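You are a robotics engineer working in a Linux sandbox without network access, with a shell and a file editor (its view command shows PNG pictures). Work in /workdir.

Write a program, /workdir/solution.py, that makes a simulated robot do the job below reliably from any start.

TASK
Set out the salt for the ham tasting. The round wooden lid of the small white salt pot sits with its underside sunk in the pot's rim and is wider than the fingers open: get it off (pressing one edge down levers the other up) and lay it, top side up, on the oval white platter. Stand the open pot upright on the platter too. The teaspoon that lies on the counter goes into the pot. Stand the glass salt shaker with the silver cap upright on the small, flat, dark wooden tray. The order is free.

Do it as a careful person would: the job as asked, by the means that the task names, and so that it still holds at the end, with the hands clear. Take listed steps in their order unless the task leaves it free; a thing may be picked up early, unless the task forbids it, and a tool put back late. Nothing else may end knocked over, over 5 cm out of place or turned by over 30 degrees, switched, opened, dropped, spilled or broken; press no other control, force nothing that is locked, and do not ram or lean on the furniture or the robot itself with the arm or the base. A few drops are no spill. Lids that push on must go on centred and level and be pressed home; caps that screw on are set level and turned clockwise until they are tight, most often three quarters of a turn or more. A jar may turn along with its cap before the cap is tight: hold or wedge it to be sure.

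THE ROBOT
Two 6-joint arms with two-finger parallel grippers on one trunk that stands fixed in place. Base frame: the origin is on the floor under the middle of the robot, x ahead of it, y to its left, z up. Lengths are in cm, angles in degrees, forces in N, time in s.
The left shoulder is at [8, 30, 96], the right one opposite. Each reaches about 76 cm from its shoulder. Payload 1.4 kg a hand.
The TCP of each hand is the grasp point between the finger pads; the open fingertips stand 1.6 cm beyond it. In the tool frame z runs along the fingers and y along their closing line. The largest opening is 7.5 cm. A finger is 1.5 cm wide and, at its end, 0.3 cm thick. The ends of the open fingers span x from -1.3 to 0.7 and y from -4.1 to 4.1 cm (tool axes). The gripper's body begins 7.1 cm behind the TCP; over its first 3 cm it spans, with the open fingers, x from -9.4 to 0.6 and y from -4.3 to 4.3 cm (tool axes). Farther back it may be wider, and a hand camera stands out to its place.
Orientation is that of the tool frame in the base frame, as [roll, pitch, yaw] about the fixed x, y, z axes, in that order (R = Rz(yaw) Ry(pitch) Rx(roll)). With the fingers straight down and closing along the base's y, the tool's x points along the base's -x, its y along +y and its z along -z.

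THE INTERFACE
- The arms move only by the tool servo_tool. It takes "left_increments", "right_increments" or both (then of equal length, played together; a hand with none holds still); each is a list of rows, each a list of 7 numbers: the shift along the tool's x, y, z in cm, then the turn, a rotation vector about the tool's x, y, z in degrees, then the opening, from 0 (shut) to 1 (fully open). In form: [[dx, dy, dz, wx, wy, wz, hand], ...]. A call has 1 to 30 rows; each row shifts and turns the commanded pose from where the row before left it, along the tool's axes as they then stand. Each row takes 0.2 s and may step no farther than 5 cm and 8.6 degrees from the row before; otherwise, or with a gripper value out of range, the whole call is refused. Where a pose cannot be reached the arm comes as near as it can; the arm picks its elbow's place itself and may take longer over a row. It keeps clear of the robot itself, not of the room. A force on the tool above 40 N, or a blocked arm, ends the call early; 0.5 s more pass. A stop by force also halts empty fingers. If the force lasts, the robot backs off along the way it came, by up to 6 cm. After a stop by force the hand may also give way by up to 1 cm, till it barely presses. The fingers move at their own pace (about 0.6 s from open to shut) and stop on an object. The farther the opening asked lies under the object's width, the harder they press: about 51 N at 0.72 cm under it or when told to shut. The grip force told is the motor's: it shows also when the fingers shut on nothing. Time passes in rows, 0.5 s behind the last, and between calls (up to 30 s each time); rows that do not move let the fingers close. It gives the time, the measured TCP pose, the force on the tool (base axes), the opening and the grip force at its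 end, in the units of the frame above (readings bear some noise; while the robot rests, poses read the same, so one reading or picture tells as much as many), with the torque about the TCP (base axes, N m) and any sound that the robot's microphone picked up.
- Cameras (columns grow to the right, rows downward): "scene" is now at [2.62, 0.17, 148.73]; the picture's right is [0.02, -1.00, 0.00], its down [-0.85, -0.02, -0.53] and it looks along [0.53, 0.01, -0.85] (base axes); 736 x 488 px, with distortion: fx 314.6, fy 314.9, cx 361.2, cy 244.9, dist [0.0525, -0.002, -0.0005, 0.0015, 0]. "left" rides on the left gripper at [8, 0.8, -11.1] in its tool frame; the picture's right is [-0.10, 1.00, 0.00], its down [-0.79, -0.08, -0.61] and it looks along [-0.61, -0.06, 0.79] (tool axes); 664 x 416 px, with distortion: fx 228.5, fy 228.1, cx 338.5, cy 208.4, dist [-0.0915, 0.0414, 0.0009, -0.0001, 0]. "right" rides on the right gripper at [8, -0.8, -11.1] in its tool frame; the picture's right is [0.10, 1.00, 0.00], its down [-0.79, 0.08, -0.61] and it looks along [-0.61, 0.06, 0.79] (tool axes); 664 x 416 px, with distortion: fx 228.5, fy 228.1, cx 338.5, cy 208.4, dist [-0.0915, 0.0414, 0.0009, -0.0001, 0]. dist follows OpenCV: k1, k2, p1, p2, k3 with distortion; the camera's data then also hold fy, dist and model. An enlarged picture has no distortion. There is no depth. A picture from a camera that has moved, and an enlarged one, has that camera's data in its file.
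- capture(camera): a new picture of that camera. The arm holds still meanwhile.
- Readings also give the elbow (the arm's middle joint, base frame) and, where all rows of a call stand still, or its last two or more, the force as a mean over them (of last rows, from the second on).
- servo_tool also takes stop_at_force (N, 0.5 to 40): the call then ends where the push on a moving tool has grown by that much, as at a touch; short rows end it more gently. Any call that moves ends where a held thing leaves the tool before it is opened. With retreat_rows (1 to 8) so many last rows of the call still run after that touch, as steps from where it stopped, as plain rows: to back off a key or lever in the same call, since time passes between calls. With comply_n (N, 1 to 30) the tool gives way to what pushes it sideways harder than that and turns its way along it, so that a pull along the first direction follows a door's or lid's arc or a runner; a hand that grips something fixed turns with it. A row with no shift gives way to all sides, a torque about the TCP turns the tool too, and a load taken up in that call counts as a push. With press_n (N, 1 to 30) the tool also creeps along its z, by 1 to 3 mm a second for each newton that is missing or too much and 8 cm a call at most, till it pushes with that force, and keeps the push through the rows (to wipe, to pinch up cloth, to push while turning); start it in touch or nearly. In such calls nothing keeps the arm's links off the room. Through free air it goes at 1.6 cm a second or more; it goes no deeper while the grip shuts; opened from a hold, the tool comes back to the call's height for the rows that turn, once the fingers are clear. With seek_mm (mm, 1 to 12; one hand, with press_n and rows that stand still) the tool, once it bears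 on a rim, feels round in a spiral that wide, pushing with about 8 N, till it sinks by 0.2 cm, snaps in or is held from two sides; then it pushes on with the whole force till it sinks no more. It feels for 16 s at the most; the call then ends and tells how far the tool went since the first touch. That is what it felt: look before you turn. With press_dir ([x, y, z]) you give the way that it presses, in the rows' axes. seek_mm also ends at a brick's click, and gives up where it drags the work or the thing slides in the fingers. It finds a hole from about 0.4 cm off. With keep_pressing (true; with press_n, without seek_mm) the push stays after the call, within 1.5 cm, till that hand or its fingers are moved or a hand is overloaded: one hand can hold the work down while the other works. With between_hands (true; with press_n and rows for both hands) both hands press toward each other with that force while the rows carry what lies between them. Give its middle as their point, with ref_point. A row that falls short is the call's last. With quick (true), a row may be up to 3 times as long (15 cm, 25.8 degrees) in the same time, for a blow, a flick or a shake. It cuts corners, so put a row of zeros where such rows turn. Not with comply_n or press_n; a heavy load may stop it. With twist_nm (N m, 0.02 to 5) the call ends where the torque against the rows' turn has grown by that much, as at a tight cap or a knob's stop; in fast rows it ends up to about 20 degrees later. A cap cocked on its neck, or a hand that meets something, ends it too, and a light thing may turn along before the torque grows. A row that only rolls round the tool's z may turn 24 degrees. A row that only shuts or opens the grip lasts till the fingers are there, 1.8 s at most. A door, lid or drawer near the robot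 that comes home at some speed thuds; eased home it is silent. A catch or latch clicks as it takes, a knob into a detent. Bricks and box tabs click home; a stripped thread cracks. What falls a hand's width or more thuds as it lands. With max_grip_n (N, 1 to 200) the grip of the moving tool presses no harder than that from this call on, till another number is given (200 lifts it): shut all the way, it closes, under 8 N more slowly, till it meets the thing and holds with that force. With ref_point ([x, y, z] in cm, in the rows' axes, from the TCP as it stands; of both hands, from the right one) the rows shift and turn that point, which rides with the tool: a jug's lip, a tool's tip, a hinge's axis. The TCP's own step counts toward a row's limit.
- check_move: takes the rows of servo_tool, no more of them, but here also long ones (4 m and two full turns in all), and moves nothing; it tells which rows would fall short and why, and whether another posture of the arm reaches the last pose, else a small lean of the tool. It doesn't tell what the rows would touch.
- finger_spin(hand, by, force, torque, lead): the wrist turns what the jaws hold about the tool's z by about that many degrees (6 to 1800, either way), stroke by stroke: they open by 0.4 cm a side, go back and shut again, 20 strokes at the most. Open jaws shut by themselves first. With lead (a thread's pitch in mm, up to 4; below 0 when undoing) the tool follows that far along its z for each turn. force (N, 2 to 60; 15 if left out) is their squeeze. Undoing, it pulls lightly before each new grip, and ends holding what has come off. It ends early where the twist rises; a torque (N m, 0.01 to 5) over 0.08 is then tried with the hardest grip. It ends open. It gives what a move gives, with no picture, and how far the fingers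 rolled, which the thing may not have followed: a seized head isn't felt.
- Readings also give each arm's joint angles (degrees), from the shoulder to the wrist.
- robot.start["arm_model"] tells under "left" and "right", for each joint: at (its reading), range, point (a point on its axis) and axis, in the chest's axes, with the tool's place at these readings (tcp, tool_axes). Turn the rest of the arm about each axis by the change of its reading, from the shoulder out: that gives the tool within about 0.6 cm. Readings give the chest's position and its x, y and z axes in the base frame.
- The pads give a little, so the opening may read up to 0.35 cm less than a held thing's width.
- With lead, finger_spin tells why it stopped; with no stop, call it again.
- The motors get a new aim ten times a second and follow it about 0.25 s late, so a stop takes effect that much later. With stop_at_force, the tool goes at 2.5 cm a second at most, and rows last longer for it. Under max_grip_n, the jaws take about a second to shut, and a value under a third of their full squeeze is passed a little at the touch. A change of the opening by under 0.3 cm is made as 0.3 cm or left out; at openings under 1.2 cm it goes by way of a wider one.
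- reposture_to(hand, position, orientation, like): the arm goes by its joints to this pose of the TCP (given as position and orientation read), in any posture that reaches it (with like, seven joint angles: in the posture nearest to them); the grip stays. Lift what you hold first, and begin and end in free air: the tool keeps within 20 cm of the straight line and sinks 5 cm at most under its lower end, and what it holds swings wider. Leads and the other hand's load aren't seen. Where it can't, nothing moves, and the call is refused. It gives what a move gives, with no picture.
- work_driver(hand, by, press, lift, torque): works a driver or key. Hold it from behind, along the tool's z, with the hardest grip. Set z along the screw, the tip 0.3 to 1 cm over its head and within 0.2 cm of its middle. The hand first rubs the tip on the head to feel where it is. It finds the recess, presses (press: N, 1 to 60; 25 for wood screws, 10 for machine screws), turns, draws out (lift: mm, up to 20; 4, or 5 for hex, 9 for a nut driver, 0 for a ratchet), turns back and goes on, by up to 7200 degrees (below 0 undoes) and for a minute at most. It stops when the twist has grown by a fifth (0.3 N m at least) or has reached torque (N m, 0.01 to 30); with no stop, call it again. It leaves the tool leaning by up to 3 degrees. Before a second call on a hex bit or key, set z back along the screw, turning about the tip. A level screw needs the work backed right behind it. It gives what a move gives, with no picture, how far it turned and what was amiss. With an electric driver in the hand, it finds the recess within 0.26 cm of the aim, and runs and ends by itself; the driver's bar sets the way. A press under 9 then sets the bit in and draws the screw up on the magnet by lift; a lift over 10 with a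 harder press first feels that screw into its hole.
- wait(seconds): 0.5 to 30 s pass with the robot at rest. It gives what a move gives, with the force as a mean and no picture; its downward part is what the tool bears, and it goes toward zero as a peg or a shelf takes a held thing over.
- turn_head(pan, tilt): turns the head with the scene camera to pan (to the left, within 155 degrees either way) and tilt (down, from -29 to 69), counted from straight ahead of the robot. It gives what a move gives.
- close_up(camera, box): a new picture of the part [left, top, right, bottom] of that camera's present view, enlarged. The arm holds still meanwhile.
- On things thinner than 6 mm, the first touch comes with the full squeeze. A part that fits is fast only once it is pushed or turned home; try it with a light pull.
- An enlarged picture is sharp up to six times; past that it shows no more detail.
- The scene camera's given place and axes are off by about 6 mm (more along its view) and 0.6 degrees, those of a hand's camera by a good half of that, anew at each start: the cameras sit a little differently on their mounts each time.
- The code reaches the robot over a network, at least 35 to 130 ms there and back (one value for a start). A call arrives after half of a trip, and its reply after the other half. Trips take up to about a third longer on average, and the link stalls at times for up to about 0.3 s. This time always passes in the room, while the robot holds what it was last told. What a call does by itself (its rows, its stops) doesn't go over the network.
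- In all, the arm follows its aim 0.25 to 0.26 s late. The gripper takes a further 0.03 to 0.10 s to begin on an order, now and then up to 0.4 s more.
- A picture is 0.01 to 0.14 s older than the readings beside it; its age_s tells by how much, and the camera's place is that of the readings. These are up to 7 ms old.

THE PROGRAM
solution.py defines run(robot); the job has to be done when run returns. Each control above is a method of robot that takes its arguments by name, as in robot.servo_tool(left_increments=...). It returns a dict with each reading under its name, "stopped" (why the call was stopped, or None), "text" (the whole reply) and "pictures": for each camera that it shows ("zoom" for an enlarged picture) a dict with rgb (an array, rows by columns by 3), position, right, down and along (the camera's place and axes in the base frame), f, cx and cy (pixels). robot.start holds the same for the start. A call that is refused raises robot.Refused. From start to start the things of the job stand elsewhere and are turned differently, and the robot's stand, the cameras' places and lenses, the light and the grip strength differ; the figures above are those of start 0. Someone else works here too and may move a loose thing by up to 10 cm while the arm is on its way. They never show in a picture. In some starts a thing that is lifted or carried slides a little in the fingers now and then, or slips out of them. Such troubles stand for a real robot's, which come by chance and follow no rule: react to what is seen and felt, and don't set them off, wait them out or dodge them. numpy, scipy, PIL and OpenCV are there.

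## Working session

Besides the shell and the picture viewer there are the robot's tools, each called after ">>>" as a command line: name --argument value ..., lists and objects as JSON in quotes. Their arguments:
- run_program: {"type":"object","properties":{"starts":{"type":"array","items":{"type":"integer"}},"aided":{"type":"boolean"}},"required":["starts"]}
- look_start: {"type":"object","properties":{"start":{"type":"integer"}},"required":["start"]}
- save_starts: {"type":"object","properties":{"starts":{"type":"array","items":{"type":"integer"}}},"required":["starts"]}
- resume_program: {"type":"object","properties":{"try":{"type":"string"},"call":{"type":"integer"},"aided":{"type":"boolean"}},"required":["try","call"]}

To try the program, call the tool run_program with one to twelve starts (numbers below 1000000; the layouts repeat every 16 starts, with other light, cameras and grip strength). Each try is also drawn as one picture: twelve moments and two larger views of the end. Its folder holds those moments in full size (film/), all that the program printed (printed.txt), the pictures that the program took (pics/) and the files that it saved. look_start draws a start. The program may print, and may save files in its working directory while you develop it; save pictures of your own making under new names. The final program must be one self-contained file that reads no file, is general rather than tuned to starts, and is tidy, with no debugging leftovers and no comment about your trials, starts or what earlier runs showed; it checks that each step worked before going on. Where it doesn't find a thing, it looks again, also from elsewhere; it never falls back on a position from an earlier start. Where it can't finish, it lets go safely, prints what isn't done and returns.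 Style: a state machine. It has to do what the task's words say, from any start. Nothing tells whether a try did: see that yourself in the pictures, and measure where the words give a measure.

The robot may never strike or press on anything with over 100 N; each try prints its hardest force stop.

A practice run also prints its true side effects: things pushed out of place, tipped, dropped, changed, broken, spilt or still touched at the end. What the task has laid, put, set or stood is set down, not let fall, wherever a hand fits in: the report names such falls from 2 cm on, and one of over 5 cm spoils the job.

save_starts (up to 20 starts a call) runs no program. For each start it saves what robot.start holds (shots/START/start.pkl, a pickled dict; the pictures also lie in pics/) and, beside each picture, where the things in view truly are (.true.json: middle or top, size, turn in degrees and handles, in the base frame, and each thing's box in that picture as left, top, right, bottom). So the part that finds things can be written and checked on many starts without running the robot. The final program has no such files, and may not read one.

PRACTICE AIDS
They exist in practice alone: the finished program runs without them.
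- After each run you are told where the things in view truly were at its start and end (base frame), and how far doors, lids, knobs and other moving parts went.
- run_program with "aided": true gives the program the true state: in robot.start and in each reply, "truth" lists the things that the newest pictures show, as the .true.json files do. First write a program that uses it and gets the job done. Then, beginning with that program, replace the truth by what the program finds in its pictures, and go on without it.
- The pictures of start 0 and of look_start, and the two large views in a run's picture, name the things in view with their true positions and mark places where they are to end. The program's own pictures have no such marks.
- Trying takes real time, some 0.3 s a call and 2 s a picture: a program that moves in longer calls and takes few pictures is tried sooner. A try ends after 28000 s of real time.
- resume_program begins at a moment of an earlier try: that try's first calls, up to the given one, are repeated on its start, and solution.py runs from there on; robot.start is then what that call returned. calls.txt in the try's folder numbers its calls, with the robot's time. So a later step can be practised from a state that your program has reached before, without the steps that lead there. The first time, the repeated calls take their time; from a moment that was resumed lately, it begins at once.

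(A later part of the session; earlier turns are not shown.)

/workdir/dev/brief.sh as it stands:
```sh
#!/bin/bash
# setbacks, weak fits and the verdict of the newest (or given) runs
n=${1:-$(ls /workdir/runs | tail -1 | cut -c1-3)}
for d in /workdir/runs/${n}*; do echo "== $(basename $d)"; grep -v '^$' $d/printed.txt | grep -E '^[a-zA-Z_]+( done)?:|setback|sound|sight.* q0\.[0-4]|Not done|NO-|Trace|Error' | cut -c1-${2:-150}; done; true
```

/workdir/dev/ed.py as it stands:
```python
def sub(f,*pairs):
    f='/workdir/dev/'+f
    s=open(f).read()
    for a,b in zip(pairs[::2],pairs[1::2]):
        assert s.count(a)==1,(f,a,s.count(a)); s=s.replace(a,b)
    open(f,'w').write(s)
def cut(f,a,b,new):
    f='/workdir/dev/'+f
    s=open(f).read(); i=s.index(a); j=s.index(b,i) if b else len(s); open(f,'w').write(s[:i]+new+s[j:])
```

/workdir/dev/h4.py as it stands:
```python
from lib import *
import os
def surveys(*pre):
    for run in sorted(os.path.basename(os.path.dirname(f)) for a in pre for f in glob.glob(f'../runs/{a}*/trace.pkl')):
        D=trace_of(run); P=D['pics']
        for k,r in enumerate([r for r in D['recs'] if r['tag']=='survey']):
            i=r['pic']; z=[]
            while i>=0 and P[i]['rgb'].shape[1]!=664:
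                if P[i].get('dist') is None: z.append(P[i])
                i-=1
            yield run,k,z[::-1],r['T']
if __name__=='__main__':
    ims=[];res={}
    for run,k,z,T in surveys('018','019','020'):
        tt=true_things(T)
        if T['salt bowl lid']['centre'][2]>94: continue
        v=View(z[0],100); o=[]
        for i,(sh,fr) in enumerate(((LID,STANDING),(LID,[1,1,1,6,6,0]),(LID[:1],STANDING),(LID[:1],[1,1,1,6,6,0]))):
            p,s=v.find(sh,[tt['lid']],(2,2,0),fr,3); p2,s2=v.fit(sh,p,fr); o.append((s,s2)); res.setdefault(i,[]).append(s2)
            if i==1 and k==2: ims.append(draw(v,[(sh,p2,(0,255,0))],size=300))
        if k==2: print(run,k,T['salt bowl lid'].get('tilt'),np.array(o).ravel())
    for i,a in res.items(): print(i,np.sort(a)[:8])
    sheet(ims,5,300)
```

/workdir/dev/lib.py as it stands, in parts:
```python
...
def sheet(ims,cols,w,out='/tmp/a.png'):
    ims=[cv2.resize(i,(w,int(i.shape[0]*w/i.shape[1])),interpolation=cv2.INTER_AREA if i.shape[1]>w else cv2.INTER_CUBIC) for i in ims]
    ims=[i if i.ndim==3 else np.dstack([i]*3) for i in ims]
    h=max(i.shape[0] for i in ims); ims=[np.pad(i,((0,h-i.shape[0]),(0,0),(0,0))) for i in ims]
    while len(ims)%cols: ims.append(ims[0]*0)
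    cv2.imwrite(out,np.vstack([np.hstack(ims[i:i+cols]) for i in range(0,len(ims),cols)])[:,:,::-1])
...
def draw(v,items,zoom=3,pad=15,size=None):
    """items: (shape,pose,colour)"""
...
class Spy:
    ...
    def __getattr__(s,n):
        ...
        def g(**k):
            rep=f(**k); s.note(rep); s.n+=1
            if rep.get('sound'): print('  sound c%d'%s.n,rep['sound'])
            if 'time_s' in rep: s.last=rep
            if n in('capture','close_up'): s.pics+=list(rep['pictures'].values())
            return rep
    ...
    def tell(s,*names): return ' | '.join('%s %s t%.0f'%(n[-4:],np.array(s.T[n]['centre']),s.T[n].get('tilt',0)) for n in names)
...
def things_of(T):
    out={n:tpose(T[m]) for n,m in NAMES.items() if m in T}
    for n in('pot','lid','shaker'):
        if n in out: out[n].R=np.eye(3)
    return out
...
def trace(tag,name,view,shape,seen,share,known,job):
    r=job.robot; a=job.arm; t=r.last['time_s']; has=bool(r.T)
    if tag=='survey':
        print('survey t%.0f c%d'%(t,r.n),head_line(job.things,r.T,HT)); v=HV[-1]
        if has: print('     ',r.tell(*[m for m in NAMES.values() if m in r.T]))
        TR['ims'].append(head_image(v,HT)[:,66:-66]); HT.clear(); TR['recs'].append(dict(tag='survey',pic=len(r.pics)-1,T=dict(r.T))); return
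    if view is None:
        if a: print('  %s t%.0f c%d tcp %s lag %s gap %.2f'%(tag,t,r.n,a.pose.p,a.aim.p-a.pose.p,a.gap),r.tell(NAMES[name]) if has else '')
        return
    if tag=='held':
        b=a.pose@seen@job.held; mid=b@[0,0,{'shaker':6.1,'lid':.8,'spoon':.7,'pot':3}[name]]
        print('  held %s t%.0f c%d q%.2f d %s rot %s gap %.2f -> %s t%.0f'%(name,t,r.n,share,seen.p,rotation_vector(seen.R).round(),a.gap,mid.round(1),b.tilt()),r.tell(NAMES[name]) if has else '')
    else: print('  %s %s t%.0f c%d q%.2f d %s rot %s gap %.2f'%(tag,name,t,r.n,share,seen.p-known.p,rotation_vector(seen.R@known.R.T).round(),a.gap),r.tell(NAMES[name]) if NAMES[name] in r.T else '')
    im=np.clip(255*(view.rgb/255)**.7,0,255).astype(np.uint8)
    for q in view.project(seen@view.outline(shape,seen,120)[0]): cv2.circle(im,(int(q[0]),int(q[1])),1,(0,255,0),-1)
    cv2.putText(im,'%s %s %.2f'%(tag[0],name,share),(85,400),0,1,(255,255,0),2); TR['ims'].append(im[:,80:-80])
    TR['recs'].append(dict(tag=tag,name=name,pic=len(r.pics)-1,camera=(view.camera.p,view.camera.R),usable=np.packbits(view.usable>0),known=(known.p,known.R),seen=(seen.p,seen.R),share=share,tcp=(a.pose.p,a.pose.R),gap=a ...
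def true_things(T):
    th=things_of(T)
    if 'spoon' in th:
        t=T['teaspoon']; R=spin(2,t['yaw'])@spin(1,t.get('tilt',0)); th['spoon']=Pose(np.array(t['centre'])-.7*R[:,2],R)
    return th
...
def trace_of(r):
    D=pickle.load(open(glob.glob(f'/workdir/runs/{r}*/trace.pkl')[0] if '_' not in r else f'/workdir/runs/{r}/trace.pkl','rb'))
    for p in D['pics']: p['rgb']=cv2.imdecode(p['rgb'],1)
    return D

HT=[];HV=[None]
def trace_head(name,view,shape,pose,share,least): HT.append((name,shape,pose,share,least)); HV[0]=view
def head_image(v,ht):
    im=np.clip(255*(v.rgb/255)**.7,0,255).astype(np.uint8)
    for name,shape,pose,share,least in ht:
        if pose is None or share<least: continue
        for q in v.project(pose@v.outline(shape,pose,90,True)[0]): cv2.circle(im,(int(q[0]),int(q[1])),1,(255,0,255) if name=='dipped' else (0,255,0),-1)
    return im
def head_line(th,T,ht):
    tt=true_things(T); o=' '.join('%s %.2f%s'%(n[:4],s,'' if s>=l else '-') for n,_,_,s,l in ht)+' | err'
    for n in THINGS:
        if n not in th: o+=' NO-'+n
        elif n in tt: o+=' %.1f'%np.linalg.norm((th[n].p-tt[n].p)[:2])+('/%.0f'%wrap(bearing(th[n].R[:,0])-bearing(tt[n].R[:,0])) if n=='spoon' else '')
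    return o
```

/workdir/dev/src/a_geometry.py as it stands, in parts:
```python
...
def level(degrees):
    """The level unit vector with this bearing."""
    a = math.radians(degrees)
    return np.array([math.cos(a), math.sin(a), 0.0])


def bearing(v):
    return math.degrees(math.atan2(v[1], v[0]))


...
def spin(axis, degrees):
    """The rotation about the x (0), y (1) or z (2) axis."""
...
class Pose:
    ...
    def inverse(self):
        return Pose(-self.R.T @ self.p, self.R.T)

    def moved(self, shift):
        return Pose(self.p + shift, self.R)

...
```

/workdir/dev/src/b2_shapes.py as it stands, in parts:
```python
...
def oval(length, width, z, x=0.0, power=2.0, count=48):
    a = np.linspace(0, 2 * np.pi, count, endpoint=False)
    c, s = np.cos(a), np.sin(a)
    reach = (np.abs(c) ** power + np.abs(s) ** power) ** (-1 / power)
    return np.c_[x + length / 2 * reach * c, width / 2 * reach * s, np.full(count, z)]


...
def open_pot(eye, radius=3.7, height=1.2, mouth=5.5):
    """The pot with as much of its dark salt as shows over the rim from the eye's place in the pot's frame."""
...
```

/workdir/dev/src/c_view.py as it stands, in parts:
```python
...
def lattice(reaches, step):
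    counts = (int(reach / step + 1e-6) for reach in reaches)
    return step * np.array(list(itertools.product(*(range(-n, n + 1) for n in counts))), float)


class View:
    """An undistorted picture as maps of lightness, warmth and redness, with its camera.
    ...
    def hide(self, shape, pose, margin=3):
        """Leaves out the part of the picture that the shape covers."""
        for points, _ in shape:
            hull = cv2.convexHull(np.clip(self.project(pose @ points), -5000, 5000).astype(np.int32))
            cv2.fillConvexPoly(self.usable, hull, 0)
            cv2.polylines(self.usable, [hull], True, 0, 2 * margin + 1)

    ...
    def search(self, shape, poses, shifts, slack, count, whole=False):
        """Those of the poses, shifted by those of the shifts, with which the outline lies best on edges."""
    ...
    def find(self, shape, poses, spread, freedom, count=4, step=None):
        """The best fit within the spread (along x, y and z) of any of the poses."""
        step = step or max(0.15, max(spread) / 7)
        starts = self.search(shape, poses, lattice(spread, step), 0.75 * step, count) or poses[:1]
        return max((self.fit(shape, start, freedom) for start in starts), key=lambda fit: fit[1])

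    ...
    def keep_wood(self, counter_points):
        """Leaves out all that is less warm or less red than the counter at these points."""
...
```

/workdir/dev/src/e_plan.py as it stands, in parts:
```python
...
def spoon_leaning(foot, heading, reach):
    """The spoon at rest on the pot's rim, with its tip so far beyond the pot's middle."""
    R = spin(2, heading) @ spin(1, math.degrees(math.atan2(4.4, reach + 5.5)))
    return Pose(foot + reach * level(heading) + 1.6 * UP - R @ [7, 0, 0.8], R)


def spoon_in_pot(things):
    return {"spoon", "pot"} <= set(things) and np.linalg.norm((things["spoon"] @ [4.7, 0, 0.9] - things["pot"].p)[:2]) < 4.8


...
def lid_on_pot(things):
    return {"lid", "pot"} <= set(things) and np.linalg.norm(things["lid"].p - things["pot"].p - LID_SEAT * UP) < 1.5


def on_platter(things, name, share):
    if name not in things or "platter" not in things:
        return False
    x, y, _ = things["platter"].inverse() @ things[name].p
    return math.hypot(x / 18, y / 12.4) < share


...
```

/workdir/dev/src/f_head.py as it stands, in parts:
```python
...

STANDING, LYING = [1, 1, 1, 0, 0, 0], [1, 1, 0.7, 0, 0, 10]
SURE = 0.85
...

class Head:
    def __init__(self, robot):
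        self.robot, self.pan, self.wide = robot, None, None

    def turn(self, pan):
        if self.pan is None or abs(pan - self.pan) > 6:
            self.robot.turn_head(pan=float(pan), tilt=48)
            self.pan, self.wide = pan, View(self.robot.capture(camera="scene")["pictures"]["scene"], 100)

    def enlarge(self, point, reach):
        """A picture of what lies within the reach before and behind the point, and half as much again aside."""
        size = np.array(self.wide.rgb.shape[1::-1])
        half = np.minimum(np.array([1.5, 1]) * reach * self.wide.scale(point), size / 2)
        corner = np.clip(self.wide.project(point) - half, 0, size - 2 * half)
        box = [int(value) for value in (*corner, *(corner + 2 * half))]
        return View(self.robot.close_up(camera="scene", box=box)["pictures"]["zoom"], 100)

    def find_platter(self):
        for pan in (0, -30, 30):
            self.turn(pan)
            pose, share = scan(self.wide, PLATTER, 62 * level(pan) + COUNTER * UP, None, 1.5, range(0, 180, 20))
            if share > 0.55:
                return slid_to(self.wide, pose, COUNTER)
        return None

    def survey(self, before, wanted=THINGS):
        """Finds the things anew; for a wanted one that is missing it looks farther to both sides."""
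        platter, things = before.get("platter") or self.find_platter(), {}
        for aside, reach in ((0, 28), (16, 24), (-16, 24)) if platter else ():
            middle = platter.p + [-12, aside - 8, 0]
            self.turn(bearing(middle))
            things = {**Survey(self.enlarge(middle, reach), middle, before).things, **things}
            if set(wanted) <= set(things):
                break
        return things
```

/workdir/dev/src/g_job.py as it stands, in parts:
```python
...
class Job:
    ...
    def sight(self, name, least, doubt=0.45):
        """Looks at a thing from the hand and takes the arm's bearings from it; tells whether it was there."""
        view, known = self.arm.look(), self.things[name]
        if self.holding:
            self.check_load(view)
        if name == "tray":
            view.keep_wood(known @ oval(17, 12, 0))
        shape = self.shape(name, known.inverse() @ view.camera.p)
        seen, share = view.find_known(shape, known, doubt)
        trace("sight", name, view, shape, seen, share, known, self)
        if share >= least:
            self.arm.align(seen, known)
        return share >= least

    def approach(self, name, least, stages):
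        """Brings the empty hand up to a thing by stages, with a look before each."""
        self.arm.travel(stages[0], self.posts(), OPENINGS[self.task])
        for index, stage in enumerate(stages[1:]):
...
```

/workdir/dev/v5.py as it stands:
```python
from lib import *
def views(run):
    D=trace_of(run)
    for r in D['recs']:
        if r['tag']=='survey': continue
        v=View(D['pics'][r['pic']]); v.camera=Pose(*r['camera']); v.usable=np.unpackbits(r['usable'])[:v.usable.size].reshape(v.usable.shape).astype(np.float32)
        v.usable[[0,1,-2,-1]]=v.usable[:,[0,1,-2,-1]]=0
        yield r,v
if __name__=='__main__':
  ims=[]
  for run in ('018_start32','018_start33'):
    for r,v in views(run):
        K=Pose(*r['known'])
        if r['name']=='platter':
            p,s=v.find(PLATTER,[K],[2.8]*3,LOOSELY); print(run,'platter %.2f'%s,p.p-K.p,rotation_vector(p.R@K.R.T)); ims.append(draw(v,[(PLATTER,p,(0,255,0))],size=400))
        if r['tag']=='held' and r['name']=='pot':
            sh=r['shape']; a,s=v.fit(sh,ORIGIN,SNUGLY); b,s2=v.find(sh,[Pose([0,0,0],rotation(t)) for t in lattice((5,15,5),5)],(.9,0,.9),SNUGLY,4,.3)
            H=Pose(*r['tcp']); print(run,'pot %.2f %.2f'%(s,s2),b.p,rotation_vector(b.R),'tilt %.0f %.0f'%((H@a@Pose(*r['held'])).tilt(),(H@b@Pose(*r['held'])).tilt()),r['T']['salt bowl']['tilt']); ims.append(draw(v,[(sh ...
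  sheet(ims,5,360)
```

View /tmp/a.png

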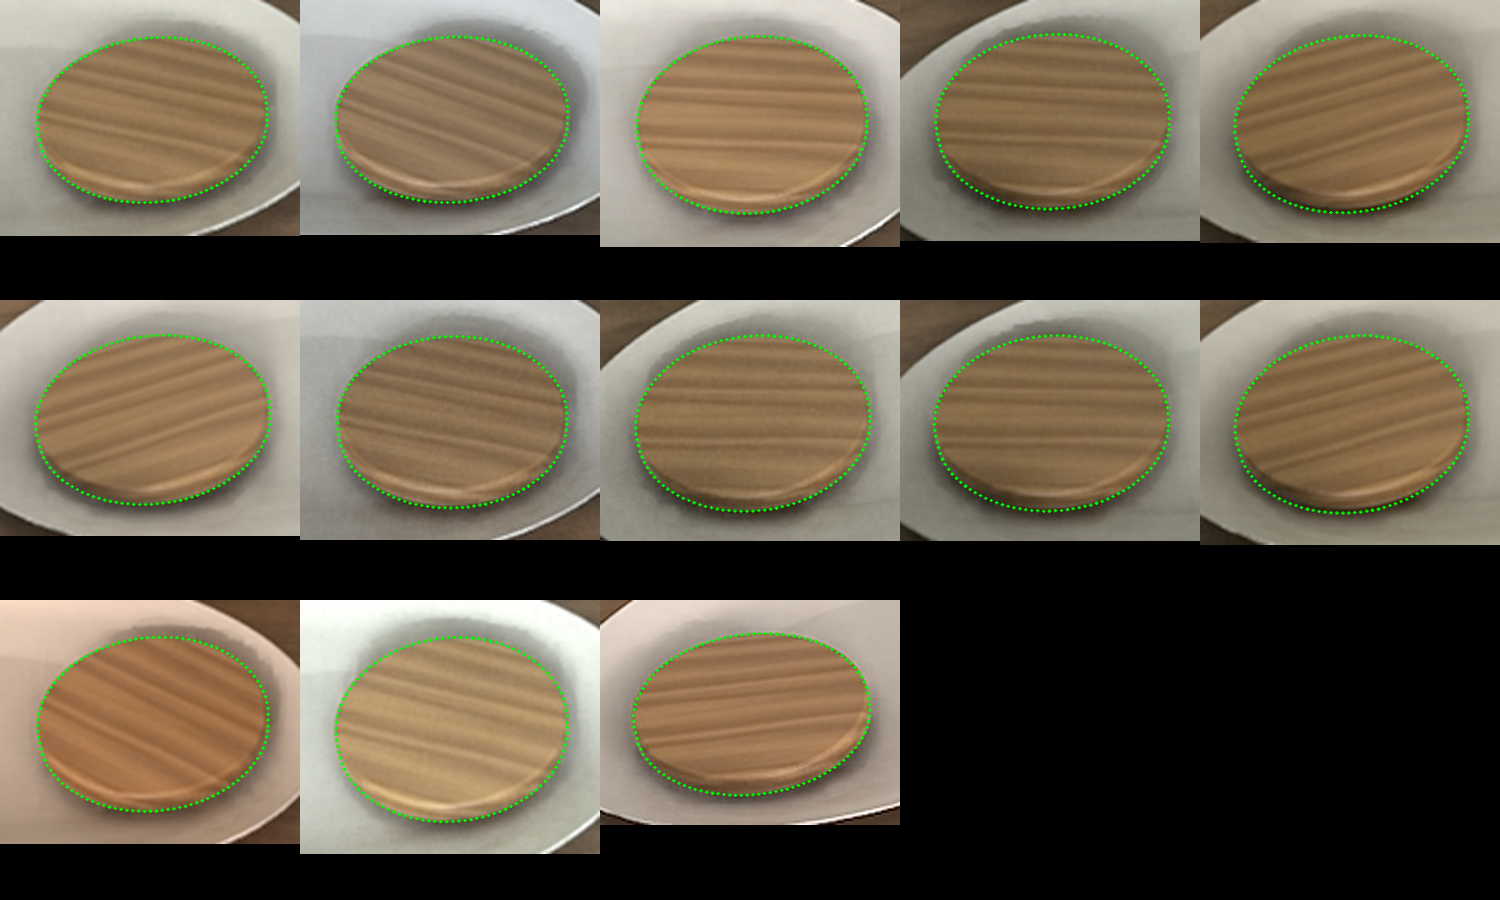

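```bash
cd /workdir/dev; nproc; python - <<'E'
from ed import *
cut('src/f_head.py','STANDING, LYING','class Head:','''STANDING, LYING, ASLANT = [1, 1, 1, 0, 0, 0], [1, 1, 0.7, 0, 0, 10], [1, 1, 1, 6, 6, 0]
SURE = 0.85


def scan(view, shape, middle, before, freedom, step, turns=(0,)):
    """The best fit near the earlier pose or, failing that, anywhere on the counter around the middle."""
    fits = [view.find(shape, [before], (1.5, 1.5, 0), freedom, 2)] if before else []
    if not fits or fits[0][1] < SURE:
        tiles = [Pose(middle + [x, y, 0], spin(2, turn)) for x in (-12, 12) for y in (-36, -12, 12, 36) for turn in turns]
        starts = view.search(shape, tiles, lattice((12, 12, 0), step), 0.75 * step, 6, whole=True)
        fits += [view.fit(shape, view.fit(shape, start, freedom)[0], freedom) for start in starts]
    return max(fits, key=lambda fit: fit[1], default=(None, 0.0))


def slid_to(view, pose, height):
    """The pose moved along its line of sight to the height, and set level."""
    ray = pose.p - view.camera.p
    return Pose(view.camera.p + ray * (height - view.camera.p[2]) / ray[2], spin(2, bearing(pose.R[:, 0])))


def spoon_within(view, pot):
    """The pose of the spoon if it leans in the pot."""
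    seen, _ = view.find(open_pot(view.camera.p - pot.p), [pot], (0.6, 0.6, 0), STANDING, 2)
    leaning = [spoon_leaning(seen.p, heading, reach) for heading in range(0, 360, 8) for reach in (1.5, 3.5)]
    spoon, share = view.find(STEEL_SPOON, leaning, (1.5, 1.5, 0), [0.6, 0.6, 0.4, 4, 4, 5], 10, 0.35)
    trace_head("dipped", view, STEEL_SPOON, spoon, share, 0.5)
    return {"spoon": spoon.moved(pot.p - seen.p)} if share > 0.5 else {}


class Survey:
    """The things in one picture from the head. What has been found is left out of the search for the rest."""

    def __init__(self, view, middle, before):
        self.view, self.middle, self.before, self.things = view, middle, before, {}
        self.look_for("platter", PLATTER, 0.5, LYING, 1.5, range(0, 180, 20))
        self.look_for("shaker", SHAKER, 0.55, STANDING, 0.6)
        if self.look_for("pot", CLOSED_POT, 0.74, STANDING, 0.8):
            self.things["lid"] = self.things["pot"].moved(LID_SEAT * UP)
        else:
            self.look_for_open_pot()
            self.look_for("lid", LID[:1], 0.65, ASLANT, 0.8)
        self.look_for("spoon", SPOON, 0.75, LYING, 0.65, range(0, 360, 10))
        if "platter" in self.things:
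            view.keep_wood(self.things["platter"] @ oval(44, 33, 0))
            self.look_for("tray", TRAY, 0.58, LYING, 0.6, range(0, 180, 15))

    def look_for(self, name, shape, least, *search):
        return self.note(name, shape, *scan(self.view, shape, self.middle, self.before.get(name), *search), least)

    def look_for_open_pot(self):
        """The open pot's looks depend on where it stands, so the counter is searched in small tiles."""
        def shape(pose):
            return open_pot(self.view.camera.p - pose.p)

        tiles = [Pose(self.middle + [x, y, 0]) for x in (-18, -6, 6, 18) for y in (-36, -12, 12, 36)]
        starts = [start for tile in tiles
                  for start in self.view.search(shape(tile), [tile], lattice((6, 12, 0), 0.7), 0.5, 1, whole=True)]
        pose, share = max((self.view.fit(shape(start), start, STANDING) for start in starts), key=lambda fit: fit[1])
        self.note("pot", shape(pose), pose, share, 0.48)

    def note(self, name, shape, pose, share, least):
        trace_head(name, self.view, shape, pose, share, least)
        if share < least:
            return False
        if name != "platter":
            self.view.hide(shape, pose, 2)
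        self.things[name] = slid_to(self.view, pose, COUNTER)
        if name != "platter" and on_platter(self.things, name, 0.9):
            self.things[name] = slid_to(self.view, pose, COUNTER + WELL)
        return True


''')
sub('src/f_head.py','None, 1.5, range(0, 180, 20))','None, LYING, 1.5, range(0, 180, 20))',
'''            if set(wanted)''','''            if "pot" in things and "spoon" not in things and not lid_on_pot(things):
                things.update(spoon_within(self.enlarge(things["pot"].p + 4 * UP, 10), things["pot"]))
            if set(wanted)''')
sub('lib.py',"v=HV[-1]\n","v=HV[-1]\n        if 'pot' in job.things and not lid_on_pot(job.things) and not spoon_in_pot(job.things): job.head.enlarge(job.things['pot'].p+4*UP,10)\n",
"HT.append((name,shape,pose,share,least)); HV[0]=view","HT.append((name,shape,pose,share,least)); HV[0]=HV[0] if name=='dipped' else view",
"dict(tag='survey',pic","dict(tag='survey',things={n:(p.p,p.R) for n,p in job.things.items()},pic")
E
cat > h5.py <<'E'
from lib import *
from h4 import surveys
import multiprocessing as mp,time
cv2.setNumThreads(1)
def one(a):
    run,k,z,T=a; HT.clear(); t=time.time(); v=View(z[0],100); th=Survey(v,things_of(T)['platter'].p+[-12,-8,0],{}).things
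    return '%s %d %.0fs %s'%(run[-8:],k,time.time()-t,head_line(th,T,HT)),[(n,s,l) for n,_,_,s,l in HT]
if __name__=='__main__':
    with mp.Pool(4) as P: out=P.map(one,list(surveys(*sys.argv[1:])))
    res={}
    for l,h in out:
        for i,(n,s,le) in enumerate(h): res.setdefault((n+('-open' if i==3 and n=='pot' else ''),s>=le),[]).append(s)
        e=l.split('err')[1]
        if 'NO-' in e.replace('NO-spoon','') or any(float(x.split('/')[0])>1.9 for x in e.split() if x[0]!='N'): print(l)
    for k,a in sorted(res.items()): print(k,len(a),np.sort(a)[:6] if k[1] else np.sort(a)[-6:])
E
OMP_NUM_THREADS=1 python h5.py 018 019 020
```

```text
2
_start37 0 17s plat 0.98 shak 0.89 pot 0.84 spoo 0.96 tray 0.75 | err 1.7 2.0 1.7 1.3 1.3/-0 1.3
_start37 3 18s plat 1.00 shak 0.91 pot 0.45- pot 0.91 lid 1.00 spoo 0.52- tray 0.79 | err 1.7 2.0 1.3 1.4 NO-spoon 1.4
_start37 4 13s plat 1.00 shak 0.90 pot 0.43- pot 0.84 lid 1.00 spoo 0.35- tray 0.80 | err 1.7 2.0 1.3 1.4 NO-spoon 1.7
_start41 1 7s plat 0.52 shak 0.77 pot 0.91 spoo 0.97 tray 0.91 | err 1.2 1.4 2.0 0.8 0.8/1 0.8
_start41 2 9s plat 0.53 shak 0.76 pot 0.54- pot 0.79 lid 1.00 spoo 0.99 tray 0.89 | err 1.0 1.4 2.0 1.7 0.8/1 0.9
_start41 3 8s plat 0.53 shak 0.77 pot 0.56- pot 0.79 lid 1.00 spoo 0.86 tray 0.89 | err 1.0 1.4 2.0 1.7 0.6/-1 0.9
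_start41 4 8s plat 0.53 shak 0.77 pot 0.54- pot 0.81 lid 1.00 spoo 0.50- tray 0.87 | err 1.0 1.4 2.0 1.7 NO-spoon 0.9
_start41 5 12s plat 0.52 shak 0.77 pot 0.53- pot 0.56 lid 1.00 spoo 0.52- tray 0.88 | err 1.0 1.5 2.0 1.7 NO-spoon 1.3
_start42 1 8s plat 1.00 shak 0.67 pot 0.91 spoo 0.99 tray 0.89 | err 1.3 1.0 2.0 0.8 0.9/0 0.8
_start42 2 8s plat 1.00 shak 0.67 pot 0.45- pot 0.79 lid 1.00 spoo 0.99 tray 0.89 | err 1.3 1.0 2.0 1.4 0.9/0 0.8
_start42 3 8s plat 1.00 shak 0.67 pot 0.46- pot 0.78 lid 1.00 spoo 0.35- tray 0.87 | err 1.3 1.0 2.0 1.4 NO-spoon 0.8
_start42 4 8s plat 0.99 shak 0.67 pot 0.39- pot 0.59 lid 1.00 spoo 0.47- tray 0.90 | err 1.3 1.0 2.0 1.4 NO-spoon 1.2
('lid', np.True_) 51 [0.92 0.94 0.94 0.94 0.95 0.95]
('platter', np.True_) 84 [0.52 0.52 0.53 0.53 0.53 0.53]
('pot', np.False_) 51 [0.5  0.51 0.53 0.54 0.54 0.56]
('pot', np.True_) 33 [0.81 0.81 0.81 0.81 0.81 0.81]
('pot-open', np.True_) 51 [0.56 0.59 0.76 0.76 0.77 0.78]
('shaker', np.True_) 84 [0.67 0.67 0.67 0.67 0.76 0.76]
('spoon', np.False_) 25 [0.5  0.5  0.52 0.52 0.67 0.69]
('spoon', np.True_) 59 [0.76 0.78 0.86 0.86 0.87 0.88]
('tray', np.True_) 84 [0.7  0.7  0.71 0.72 0.72 0.74]
```

```bash
cd /workdir/dev; grep survey ../runs/020_start41/printed.txt | cut -c1-170; python - <<'E'
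from lib import *
from h4 import surveys
ims=[]
for run,k,z,T in surveys('020_start41','020_start42'):
    if (run[-2:],k) in (('41',1),('41',5),('42',1)):
        HT.clear(); v=View(z[0],100); Survey(v,things_of(T)['platter'].p+[-12,-8,0],{}); ims.append(head_image(v,HT))
        if k==1 and run[-2:]=='41': ims.append(z[0]['rgb'])
sheet(ims,2,736)
E
```

```text
survey t14 c11 plat 0.53 shak 0.94 open 0.35- pot 0.96 spoo 0.97 tray 0.80 | err 1.1 1.4 0.6 0.8 0.8/1 0.8
survey t70 c40 plat 0.53 shak 0.79 open 0.31- pot 0.91 spoo 0.94 tray 0.91 | err 1.1 1.4 2.0 0.8 0.7/1 0.8
survey t131 c73 plat 0.53 shak 0.75 pot 0.79 dipp 0.55- lid 0.63 spoo 0.97 tray 0.87 | err 1.0 1.4 2.1 1.5 0.7/1 0.9
survey t154 c79 plat 0.53 shak 0.75 pot 0.79 dipp 0.57- lid 0.69 spoo 0.86 tray 0.89 | err 1.0 1.4 2.0 1.7 0.6/-1 0.9
survey t242 c120 plat 0.50 shak 0.46- pot 0.81 dipp 0.61 lid 0.70 spoo 0.68- tray 0.47- plat 0.53 shak 0.75 pot 0.81 dipp 0.78 lid 0.70 spoo 0.52- tray 0.88 | err 1.0 1.4
survey t319 c166 plat 0.57 shak 0.76 pot 0.56 dipp 0.74 lid 0.70 spoo 0.53- tray 0.88 | err 1.1 1.5 2.0 1.7 2.5/0 1.3
```

View /tmp/a.png

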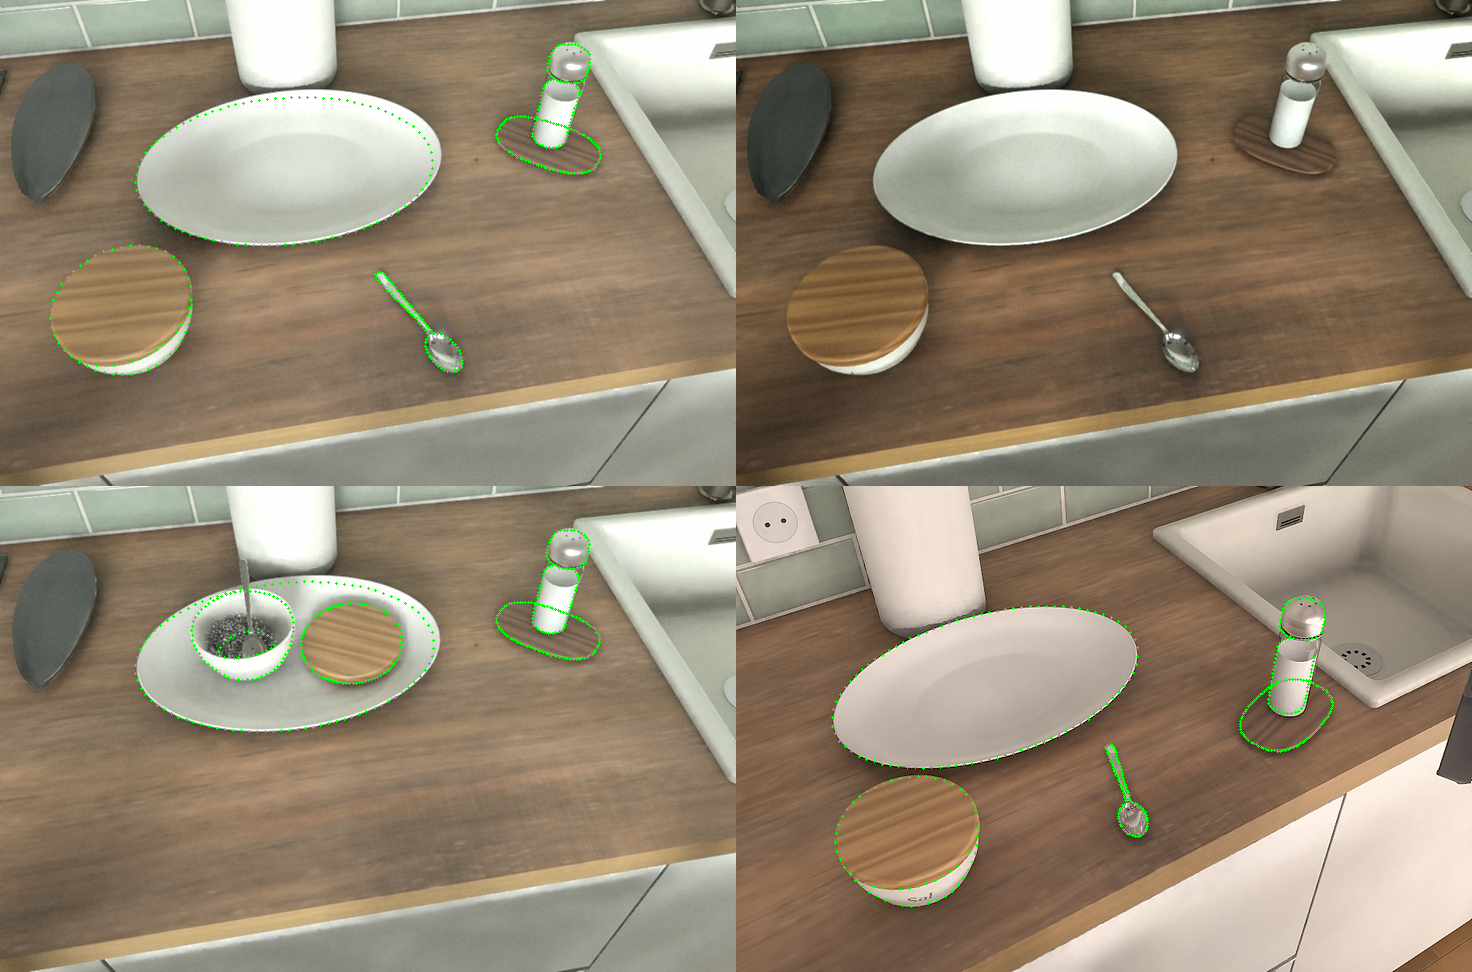

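```bash
cd /workdir/dev; grep -h 'held pot' ../runs/0{18,19,20}*/printed.txt | cut -c1-150 | awk '{print $3,$5,$(NF-6),$(NF-5),$NF}' | paste - - ; sed -n '/t195\|t242/,$p' ../runs/020_start41/printed.txt | grep -v '^$' | cut -c1-200; python - <<'E'
from lib import *
from h4 import surveys
ims=[]
for run,k,z,T in surveys('020_start41','020_start42','020_start37'):
    if T['teaspoon']['centre'][2]>93:
        v=View(z[0],100); p=true_things(T)['pot']; ims.append(draw(v,[([(POT[0][0]*[1.2,1.2,1.3],WHITE)],p,(0,255,0))],size=320))
sheet(ims,6,320)
E
```

```text
t257 q0.72 95.4] t2 t5	t263 q0.44 97.1] t3 t8
t248 q0.75 95.2] t8 t5	t258 q0.55 97.5] t11 t7
t319 q0.80 95.1] t8 t3	t330 q0.67 97.7] t6 t5
t312 q0.80 95.4] t2 t3	t318 q0.53 97.7] t5 t6
t417 q0.93 t5 bowl t6	t431 q0.68 t6 bowl t5
t402 q0.80 94.8] t4 t3	t414 q0.83 t3 bowl t2
t248 q0.92 94.3] t5 t6	t260 q0.85 bowl [ t4
t293 q0.90 94.7] t6 t5	t303 q0.85 t5 bowl t8
t223 q0.83 94.8] t3 t3	t236 q0.77 t5 bowl t5
t227 q0.95 94.5] t5 t6	t240 q0.76 t8 bowl t7
t219 q0.86 94.7] t3 t6	t231 q0.77 t7 bowl t6
t231 q0.95 95.3] t1 t3	t240 q0.91 97.5] t4 t7
t278 q0.87 94.5] t11 t5	t286 q0.61 t5 bowl t8
t218 q0.88 t4 bowl t5	t232 q0.74 t5 bowl t6
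survey t242 c120 plat 0.50 shak 0.46- pot 0.81 dipp 0.61 lid 0.70 spoo 0.68- tray 0.47- plat 0.53 shak 0.75 pot 0.81 dipp 0.78 lid 0.70 spoo 0.52- tray 0.88 | err 1.0 1.4 2.0 1.7 1.5/-1 0.9
      bowl [41.1 16.2 93. ] t0 |  lid [59.7 -8.1 91.7] t3 | poon [42.2 18.  94.8] t28 | aker [ 59.7 -33.3  97. ] t0 | tray [ 58.9 -33.   90.4] t0 | tter [59.5 -0.8 91.4] t0
  sight pot t260 c123 q0.97 d [-0.4   0.12 -0.21] rot [ 2.  1. -0.] gap 3.60 bowl [41.1 16.2 93. ] t0
  sight pot t263 c126 q0.95 d [0.08 0.12 0.04] rot [ 0. -0.  0.] gap 3.60 bowl [41.1 16.2 93. ] t0
  held pot t278 c139 q0.87 d [-0.35 -0.16  0.44] rot [ 5.  4. -6.] gap 0.82 -> [42.  16.1 94.5] t11 bowl [41.2 15.6 94.7] t5
  held pot t286 c145 q0.61 d [ 0.08 -0.05  0.11] rot [-0.  1.  1.] gap 0.60 -> [52.1  9.2 97. ] t5 bowl [51.8  8.7 97. ] t8
  sight platter t286 c145 q1.00 d [ 0.03 -0.18  0.02] rot [-1. -0.  0.] gap 0.60 tter [59.5 -0.8 91.4] t0
survey t319 c166 plat 0.57 shak 0.76 pot 0.56 dipp 0.74 lid 0.70 spoo 0.53- tray 0.88 | err 1.1 1.5 2.0 1.7 2.5/0 1.3
      bowl [60.1  4.4 93.6] t0 |  lid [59.7 -8.1 91.7] t3 | poon [62.9  3.7 95.2] t38 | aker [ 59.7 -33.3  97. ] t0 | tray [ 58.9 -33.   90.4] t0 | tter [59.5 -0.8 91.4] t0
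The salt is set out.
```

View /tmp/a.png

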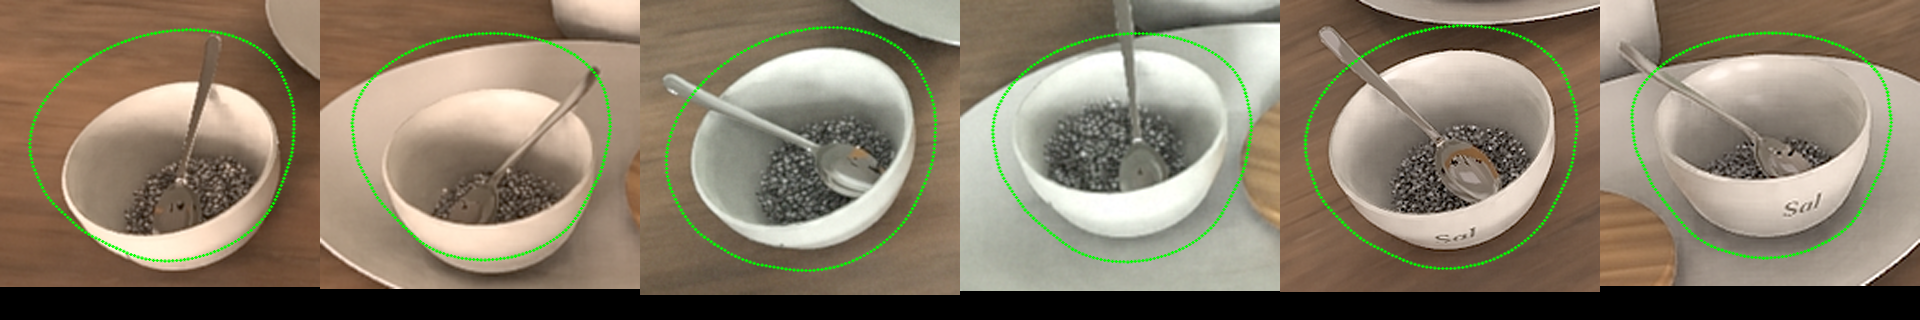

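```bash
cd /workdir/runs/020_start41; sed -n '136,166p' calls.txt | cut -c1-200; ls film; cd /workdir/dev; cat sh.py; python - <<'E'
from lib import *
D=trace_of('020_start41'); R=[r for r in D['recs'] if r.get('name')=='pot' ][-3:]
ims=[np.clip(255*(D['pics'][r['pic']]['rgb']/255)**.7,0,255).astype(np.uint8) for r in R]
import os
F=sorted(glob.glob('../runs/020_start41/film/*'))
ims+=[cv2.imread(f)[:,:,::-1] for f in F[9:12]]
sheet(ims,3,600)
E
```

```text
136 276.1 s servo_tool
137 276.9 s servo_tool
138 277.8 s servo_tool
139 277.9 s capture
140 279.8 s servo_tool
141 280.6 s servo_tool
142 281.5 s servo_tool
143 284.7 s servo_tool
144 285.8 s servo_tool
145 285.9 s capture
146 287.9 s servo_tool
147 289.0 s servo_tool
148 291.8 s servo_tool
149 292.7 s servo_tool
150 293.5 s servo_tool
151 294.4 s servo_tool
152 295.4 s servo_tool
153 296.5 s servo_tool
154 297.3 s servo_tool
155 298.2 s servo_tool
156 299.4 s servo_tool
157 300.3 s servo_tool
158 301.5 s servo_tool
159 302.8 s servo_tool
160 304.0 s servo_tool
161 305.3 s servo_tool
162 308.4 s servo_tool
163 311.0 s servo_tool
164 317.7 s servo_tool
165 318.7 s servo_tool
166 318.9 s close_up
00_0s.png
01_12s.png
02_36s.png
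03_53s.png
04_79s.png
05_97s.png
06_123s.png
07_155s.png
08_187s.png
09_228s.png
10_275s.png
11_319s.png
from lib import *
import v5
# sh.py run first last [name]: the traced hand views
ims=[]
for a in sys.argv[1:]:
    run,name,n=a.split(':'); k=0; lo,hi=map(int,n.split('-'))
    for r,v in v5.views(run):
        if r['name']!=name: continue
        if lo<=k<=hi:
            im=np.clip(255*(v.rgb/255)**.7,0,255).astype(np.uint8); S=Pose(*r['seen'])
            for q in v.project(S@v.outline(r['shape'],S,100)[0]): cv2.circle(im,(int(q[0]),int(q[1])),1,(0,255,0),-1)
            cv2.putText(im,'%s %s%d %.2f'%(run[4:],r['tag'][0],k,r['share']),(85,400),0,1,(255,255,0),2); ims.append(im[:,80:-80])
        k+=1
sheet(ims,4,440)
```

View /tmp/a.png

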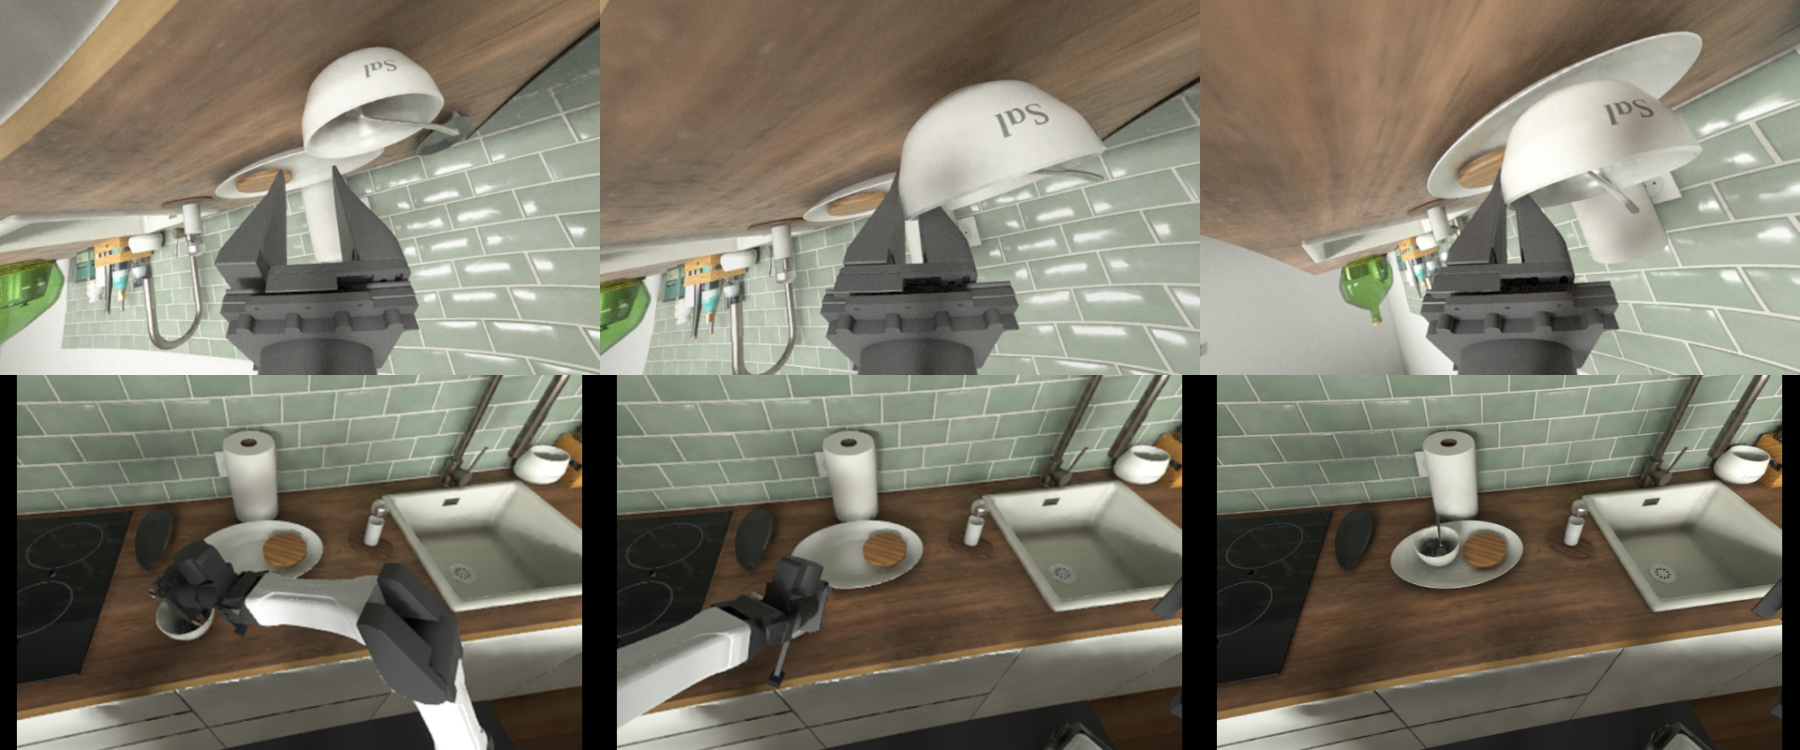

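```bash
cd /workdir/dev; python - <<'E'
from ed import *
cut('src/f_head.py','class Survey:','    def look_for(self','''def scan_for_platter(view, middle, before):
    """Finds the platter; its size in the picture tells how far the camera's place is off along its view."""
    pose, share = scan(view, PLATTER, middle, before, LYING, 1.5, range(0, 180, 20))
    if pose:
        heights = [slid_to(view, pose, COUNTER + height) for height in (-2, 0, 2)]
        pose, share = view.find(PLATTER, heights, (1, 1, 0), [1, 1, 1.5, 0, 0, 10], 4, 0.25)
    trace_head("platter", view, PLATTER, pose, share, 0.6)
    if share < 0.6:
        return None
    along = view.camera.R[:, 2]
    shift = along * (COUNTER - pose.p[2]) / along[2]
    view.camera = view.camera.moved(shift)
    return pose.moved(shift)


class Survey:
    """The things in one picture from the head. What has been found is left out of the search for the rest."""

    def __init__(self, view, middle, before):
        self.view, self.middle, self.before, self.seen = view, middle, before, {}
        platter = scan_for_platter(view, middle, before.get("platter"))
        self.look_for("shaker", SHAKER, 0.55, STANDING, 0.6)
        closed = self.look_for("pot", CLOSED_POT, 0.7, STANDING, 0.8)
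        if not closed:
            self.look_for_open_pot()
            self.look_for("lid", LID[:1], 0.65, ASLANT, 0.8)
        self.look_for("spoon", SPOON, 0.75, LYING, 0.65, range(0, 360, 10))
        if platter:
            self.seen["platter"] = platter
            view.keep_wood(platter @ oval(44, 33, 0))
            self.look_for("tray", TRAY, 0.58, LYING, 0.6, range(0, 180, 15))
        self.things = {name: self.at_rest(name) for name in self.seen}
        if closed:
            self.things["lid"] = self.things["pot"].moved(LID_SEAT * UP)

    def at_rest(self, name):
        """The pose of a thing on what bears it: the platter, the tray or the counter."""
        for base, (length, width, top) in BASES.items():
            if base in self.seen and name not in BASES:
                pose = slid_to(self.view, self.seen[name], COUNTER + top)
                x, y, _ = slid_to(self.view, self.seen[base], COUNTER).inverse() @ pose.p
                if math.hypot(x / length, y / width) < 0.45:
                    return pose
        return slid_to(self.view, self.seen[name], COUNTER)

''')
cut('src/f_head.py','        if share < least:\n            return False','class Head:','''        if share >= least:
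            self.view.hide(shape, pose, 2)
            self.seen[name] = pose
        return share >= least


''')
sub('src/f_head.py','SURE = 0.85\n','SURE = 0.85\nBASES = {"platter": (36.0, 24.8, WELL), "tray": (13.1, 8.2, TRAY_TOP)}\n')
cut('src/f_head.py','            pose, share = scan(self.wide','    def survey(self','''            platter = scan_for_platter(self.wide, 62 * level(pan) + COUNTER * UP, None)
            if platter:
                return platter
        return None

''')
sub('lib.py',"rep=f(**k); s.note(rep); s.n+=1\n","""rep=f(**k); s.note(rep); s.n+=1
            for m,lim in(('salt bowl',13),('salt shaker',10)):
                if m in s.T and s.T[m].get('tilt',0)>lim and 'time_s' in rep: print('  TILT c%d'%s.n,s.tell(m),'gaps %.2f %.2f'%(rep['left_finger_gap'],rep['right_finger_gap']))
""")
E
sed -i 's/setback|sound/setback|TILT|sound/' brief.sh
sed -i "s/for i,(n,s,le) in enumerate(h):/res.setdefault(('err',True),[]).append(-max(float(x.split('\/')[0]) for x in l.split('err')[1].split() if x[0]!='N'))\n        for i,(n,s,le) in enumerate(h):/; s/mp.Pool(4)/mp.Pool(2)/" h5.py; echo "    print(np.mean(res['err',True]))" >> h5.py
OMP_NUM_THREADS=1 python h5.py 018 019 020
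```

```text
_start37 0 8s plat 0.98 shak 0.90 pot 0.86 spoo 0.96 tray 0.78 | err 1.7 2.0 1.8 1.3 1.4/-0 1.3
_start37 1 8s plat 1.00 shak 0.91 pot 0.82 spoo 0.96 tray 0.73 | err 1.7 1.8 2.1 1.3 1.4/-0 1.3
_start37 2 7s plat 1.00 shak 0.92 pot 0.83 spoo 0.97 tray 0.71 | err 1.7 1.8 2.1 1.3 1.4/-0 1.3
_start37 3 7s plat 1.00 shak 0.91 pot 0.82 spoo 0.96 tray 0.74 | err 1.7 1.8 2.1 1.3 1.4/-0 1.3
_start37 4 7s plat 1.00 shak 0.91 pot 0.82 spoo 0.92 tray 0.75 | err 1.7 1.8 2.1 1.3 1.3/-0 1.3
_start37 5 7s plat 1.00 shak 0.92 pot 0.83 spoo 0.92 tray 0.70 | err 1.7 2.1 2.1 1.3 1.3/-0 1.3
_start37 6 7s plat 1.00 shak 0.91 pot 0.85 spoo 0.94 tray 0.68 | err 1.7 1.8 2.1 1.3 1.3/-0 1.3
_start37 0 7s plat 0.98 shak 0.89 pot 0.85 spoo 0.99 tray 0.81 | err 1.7 2.0 1.8 1.3 1.4/-0 1.3
_start37 1 8s plat 1.00 shak 0.89 pot 0.84 spoo 0.96 tray 0.74 | err 1.7 2.0 2.0 1.3 1.4/-0 1.3
_start37 2 9s plat 1.00 shak 0.90 pot 0.44- pot 0.86 lid 1.00 spoo 0.94 tray 0.79 | err 1.7 1.8 2.0 1.3 1.3/-0 1.4
_start37 3 10s plat 1.00 shak 0.90 pot 0.44- pot 0.91 lid 1.00 spoo 0.53- tray 0.78 | err 1.7 2.0 2.0 1.3 NO-spoon 1.4
_start37 4 9s plat 1.00 shak 0.90 pot 0.43- pot 0.84 lid 1.00 spoo 0.37- tray 0.80 | err 1.7 2.0 2.0 1.3 NO-spoon 1.7
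('err', True) 84 [-2.1 -2.1 -2.1 -2.1 -2.1 -2.1]
('lid', np.True_) 51 [0.94 0.94 0.94 0.94 0.94 0.95]
('platter', np.True_) 84 [0.79 0.79 0.82 0.82 0.83 0.84]
('pot', np.False_) 51 [0.43 0.44 0.44 0.44 0.44 0.45]
('pot', np.True_) 33 [0.81 0.82 0.82 0.82 0.82 0.83]
('pot-open', np.True_) 51 [0.7  0.72 0.76 0.76 0.78 0.79]
('shaker', np.True_) 84 [0.76 0.76 0.76 0.78 0.78 0.78]
('spoon', np.False_) 25 [0.5  0.51 0.52 0.53 0.65 0.65]
('spoon', np.True_) 59 [0.76 0.78 0.83 0.84 0.85 0.88]
('tray', np.True_) 84 [0.68 0.7  0.71 0.73 0.74 0.74]
-1.2702380952380952
```

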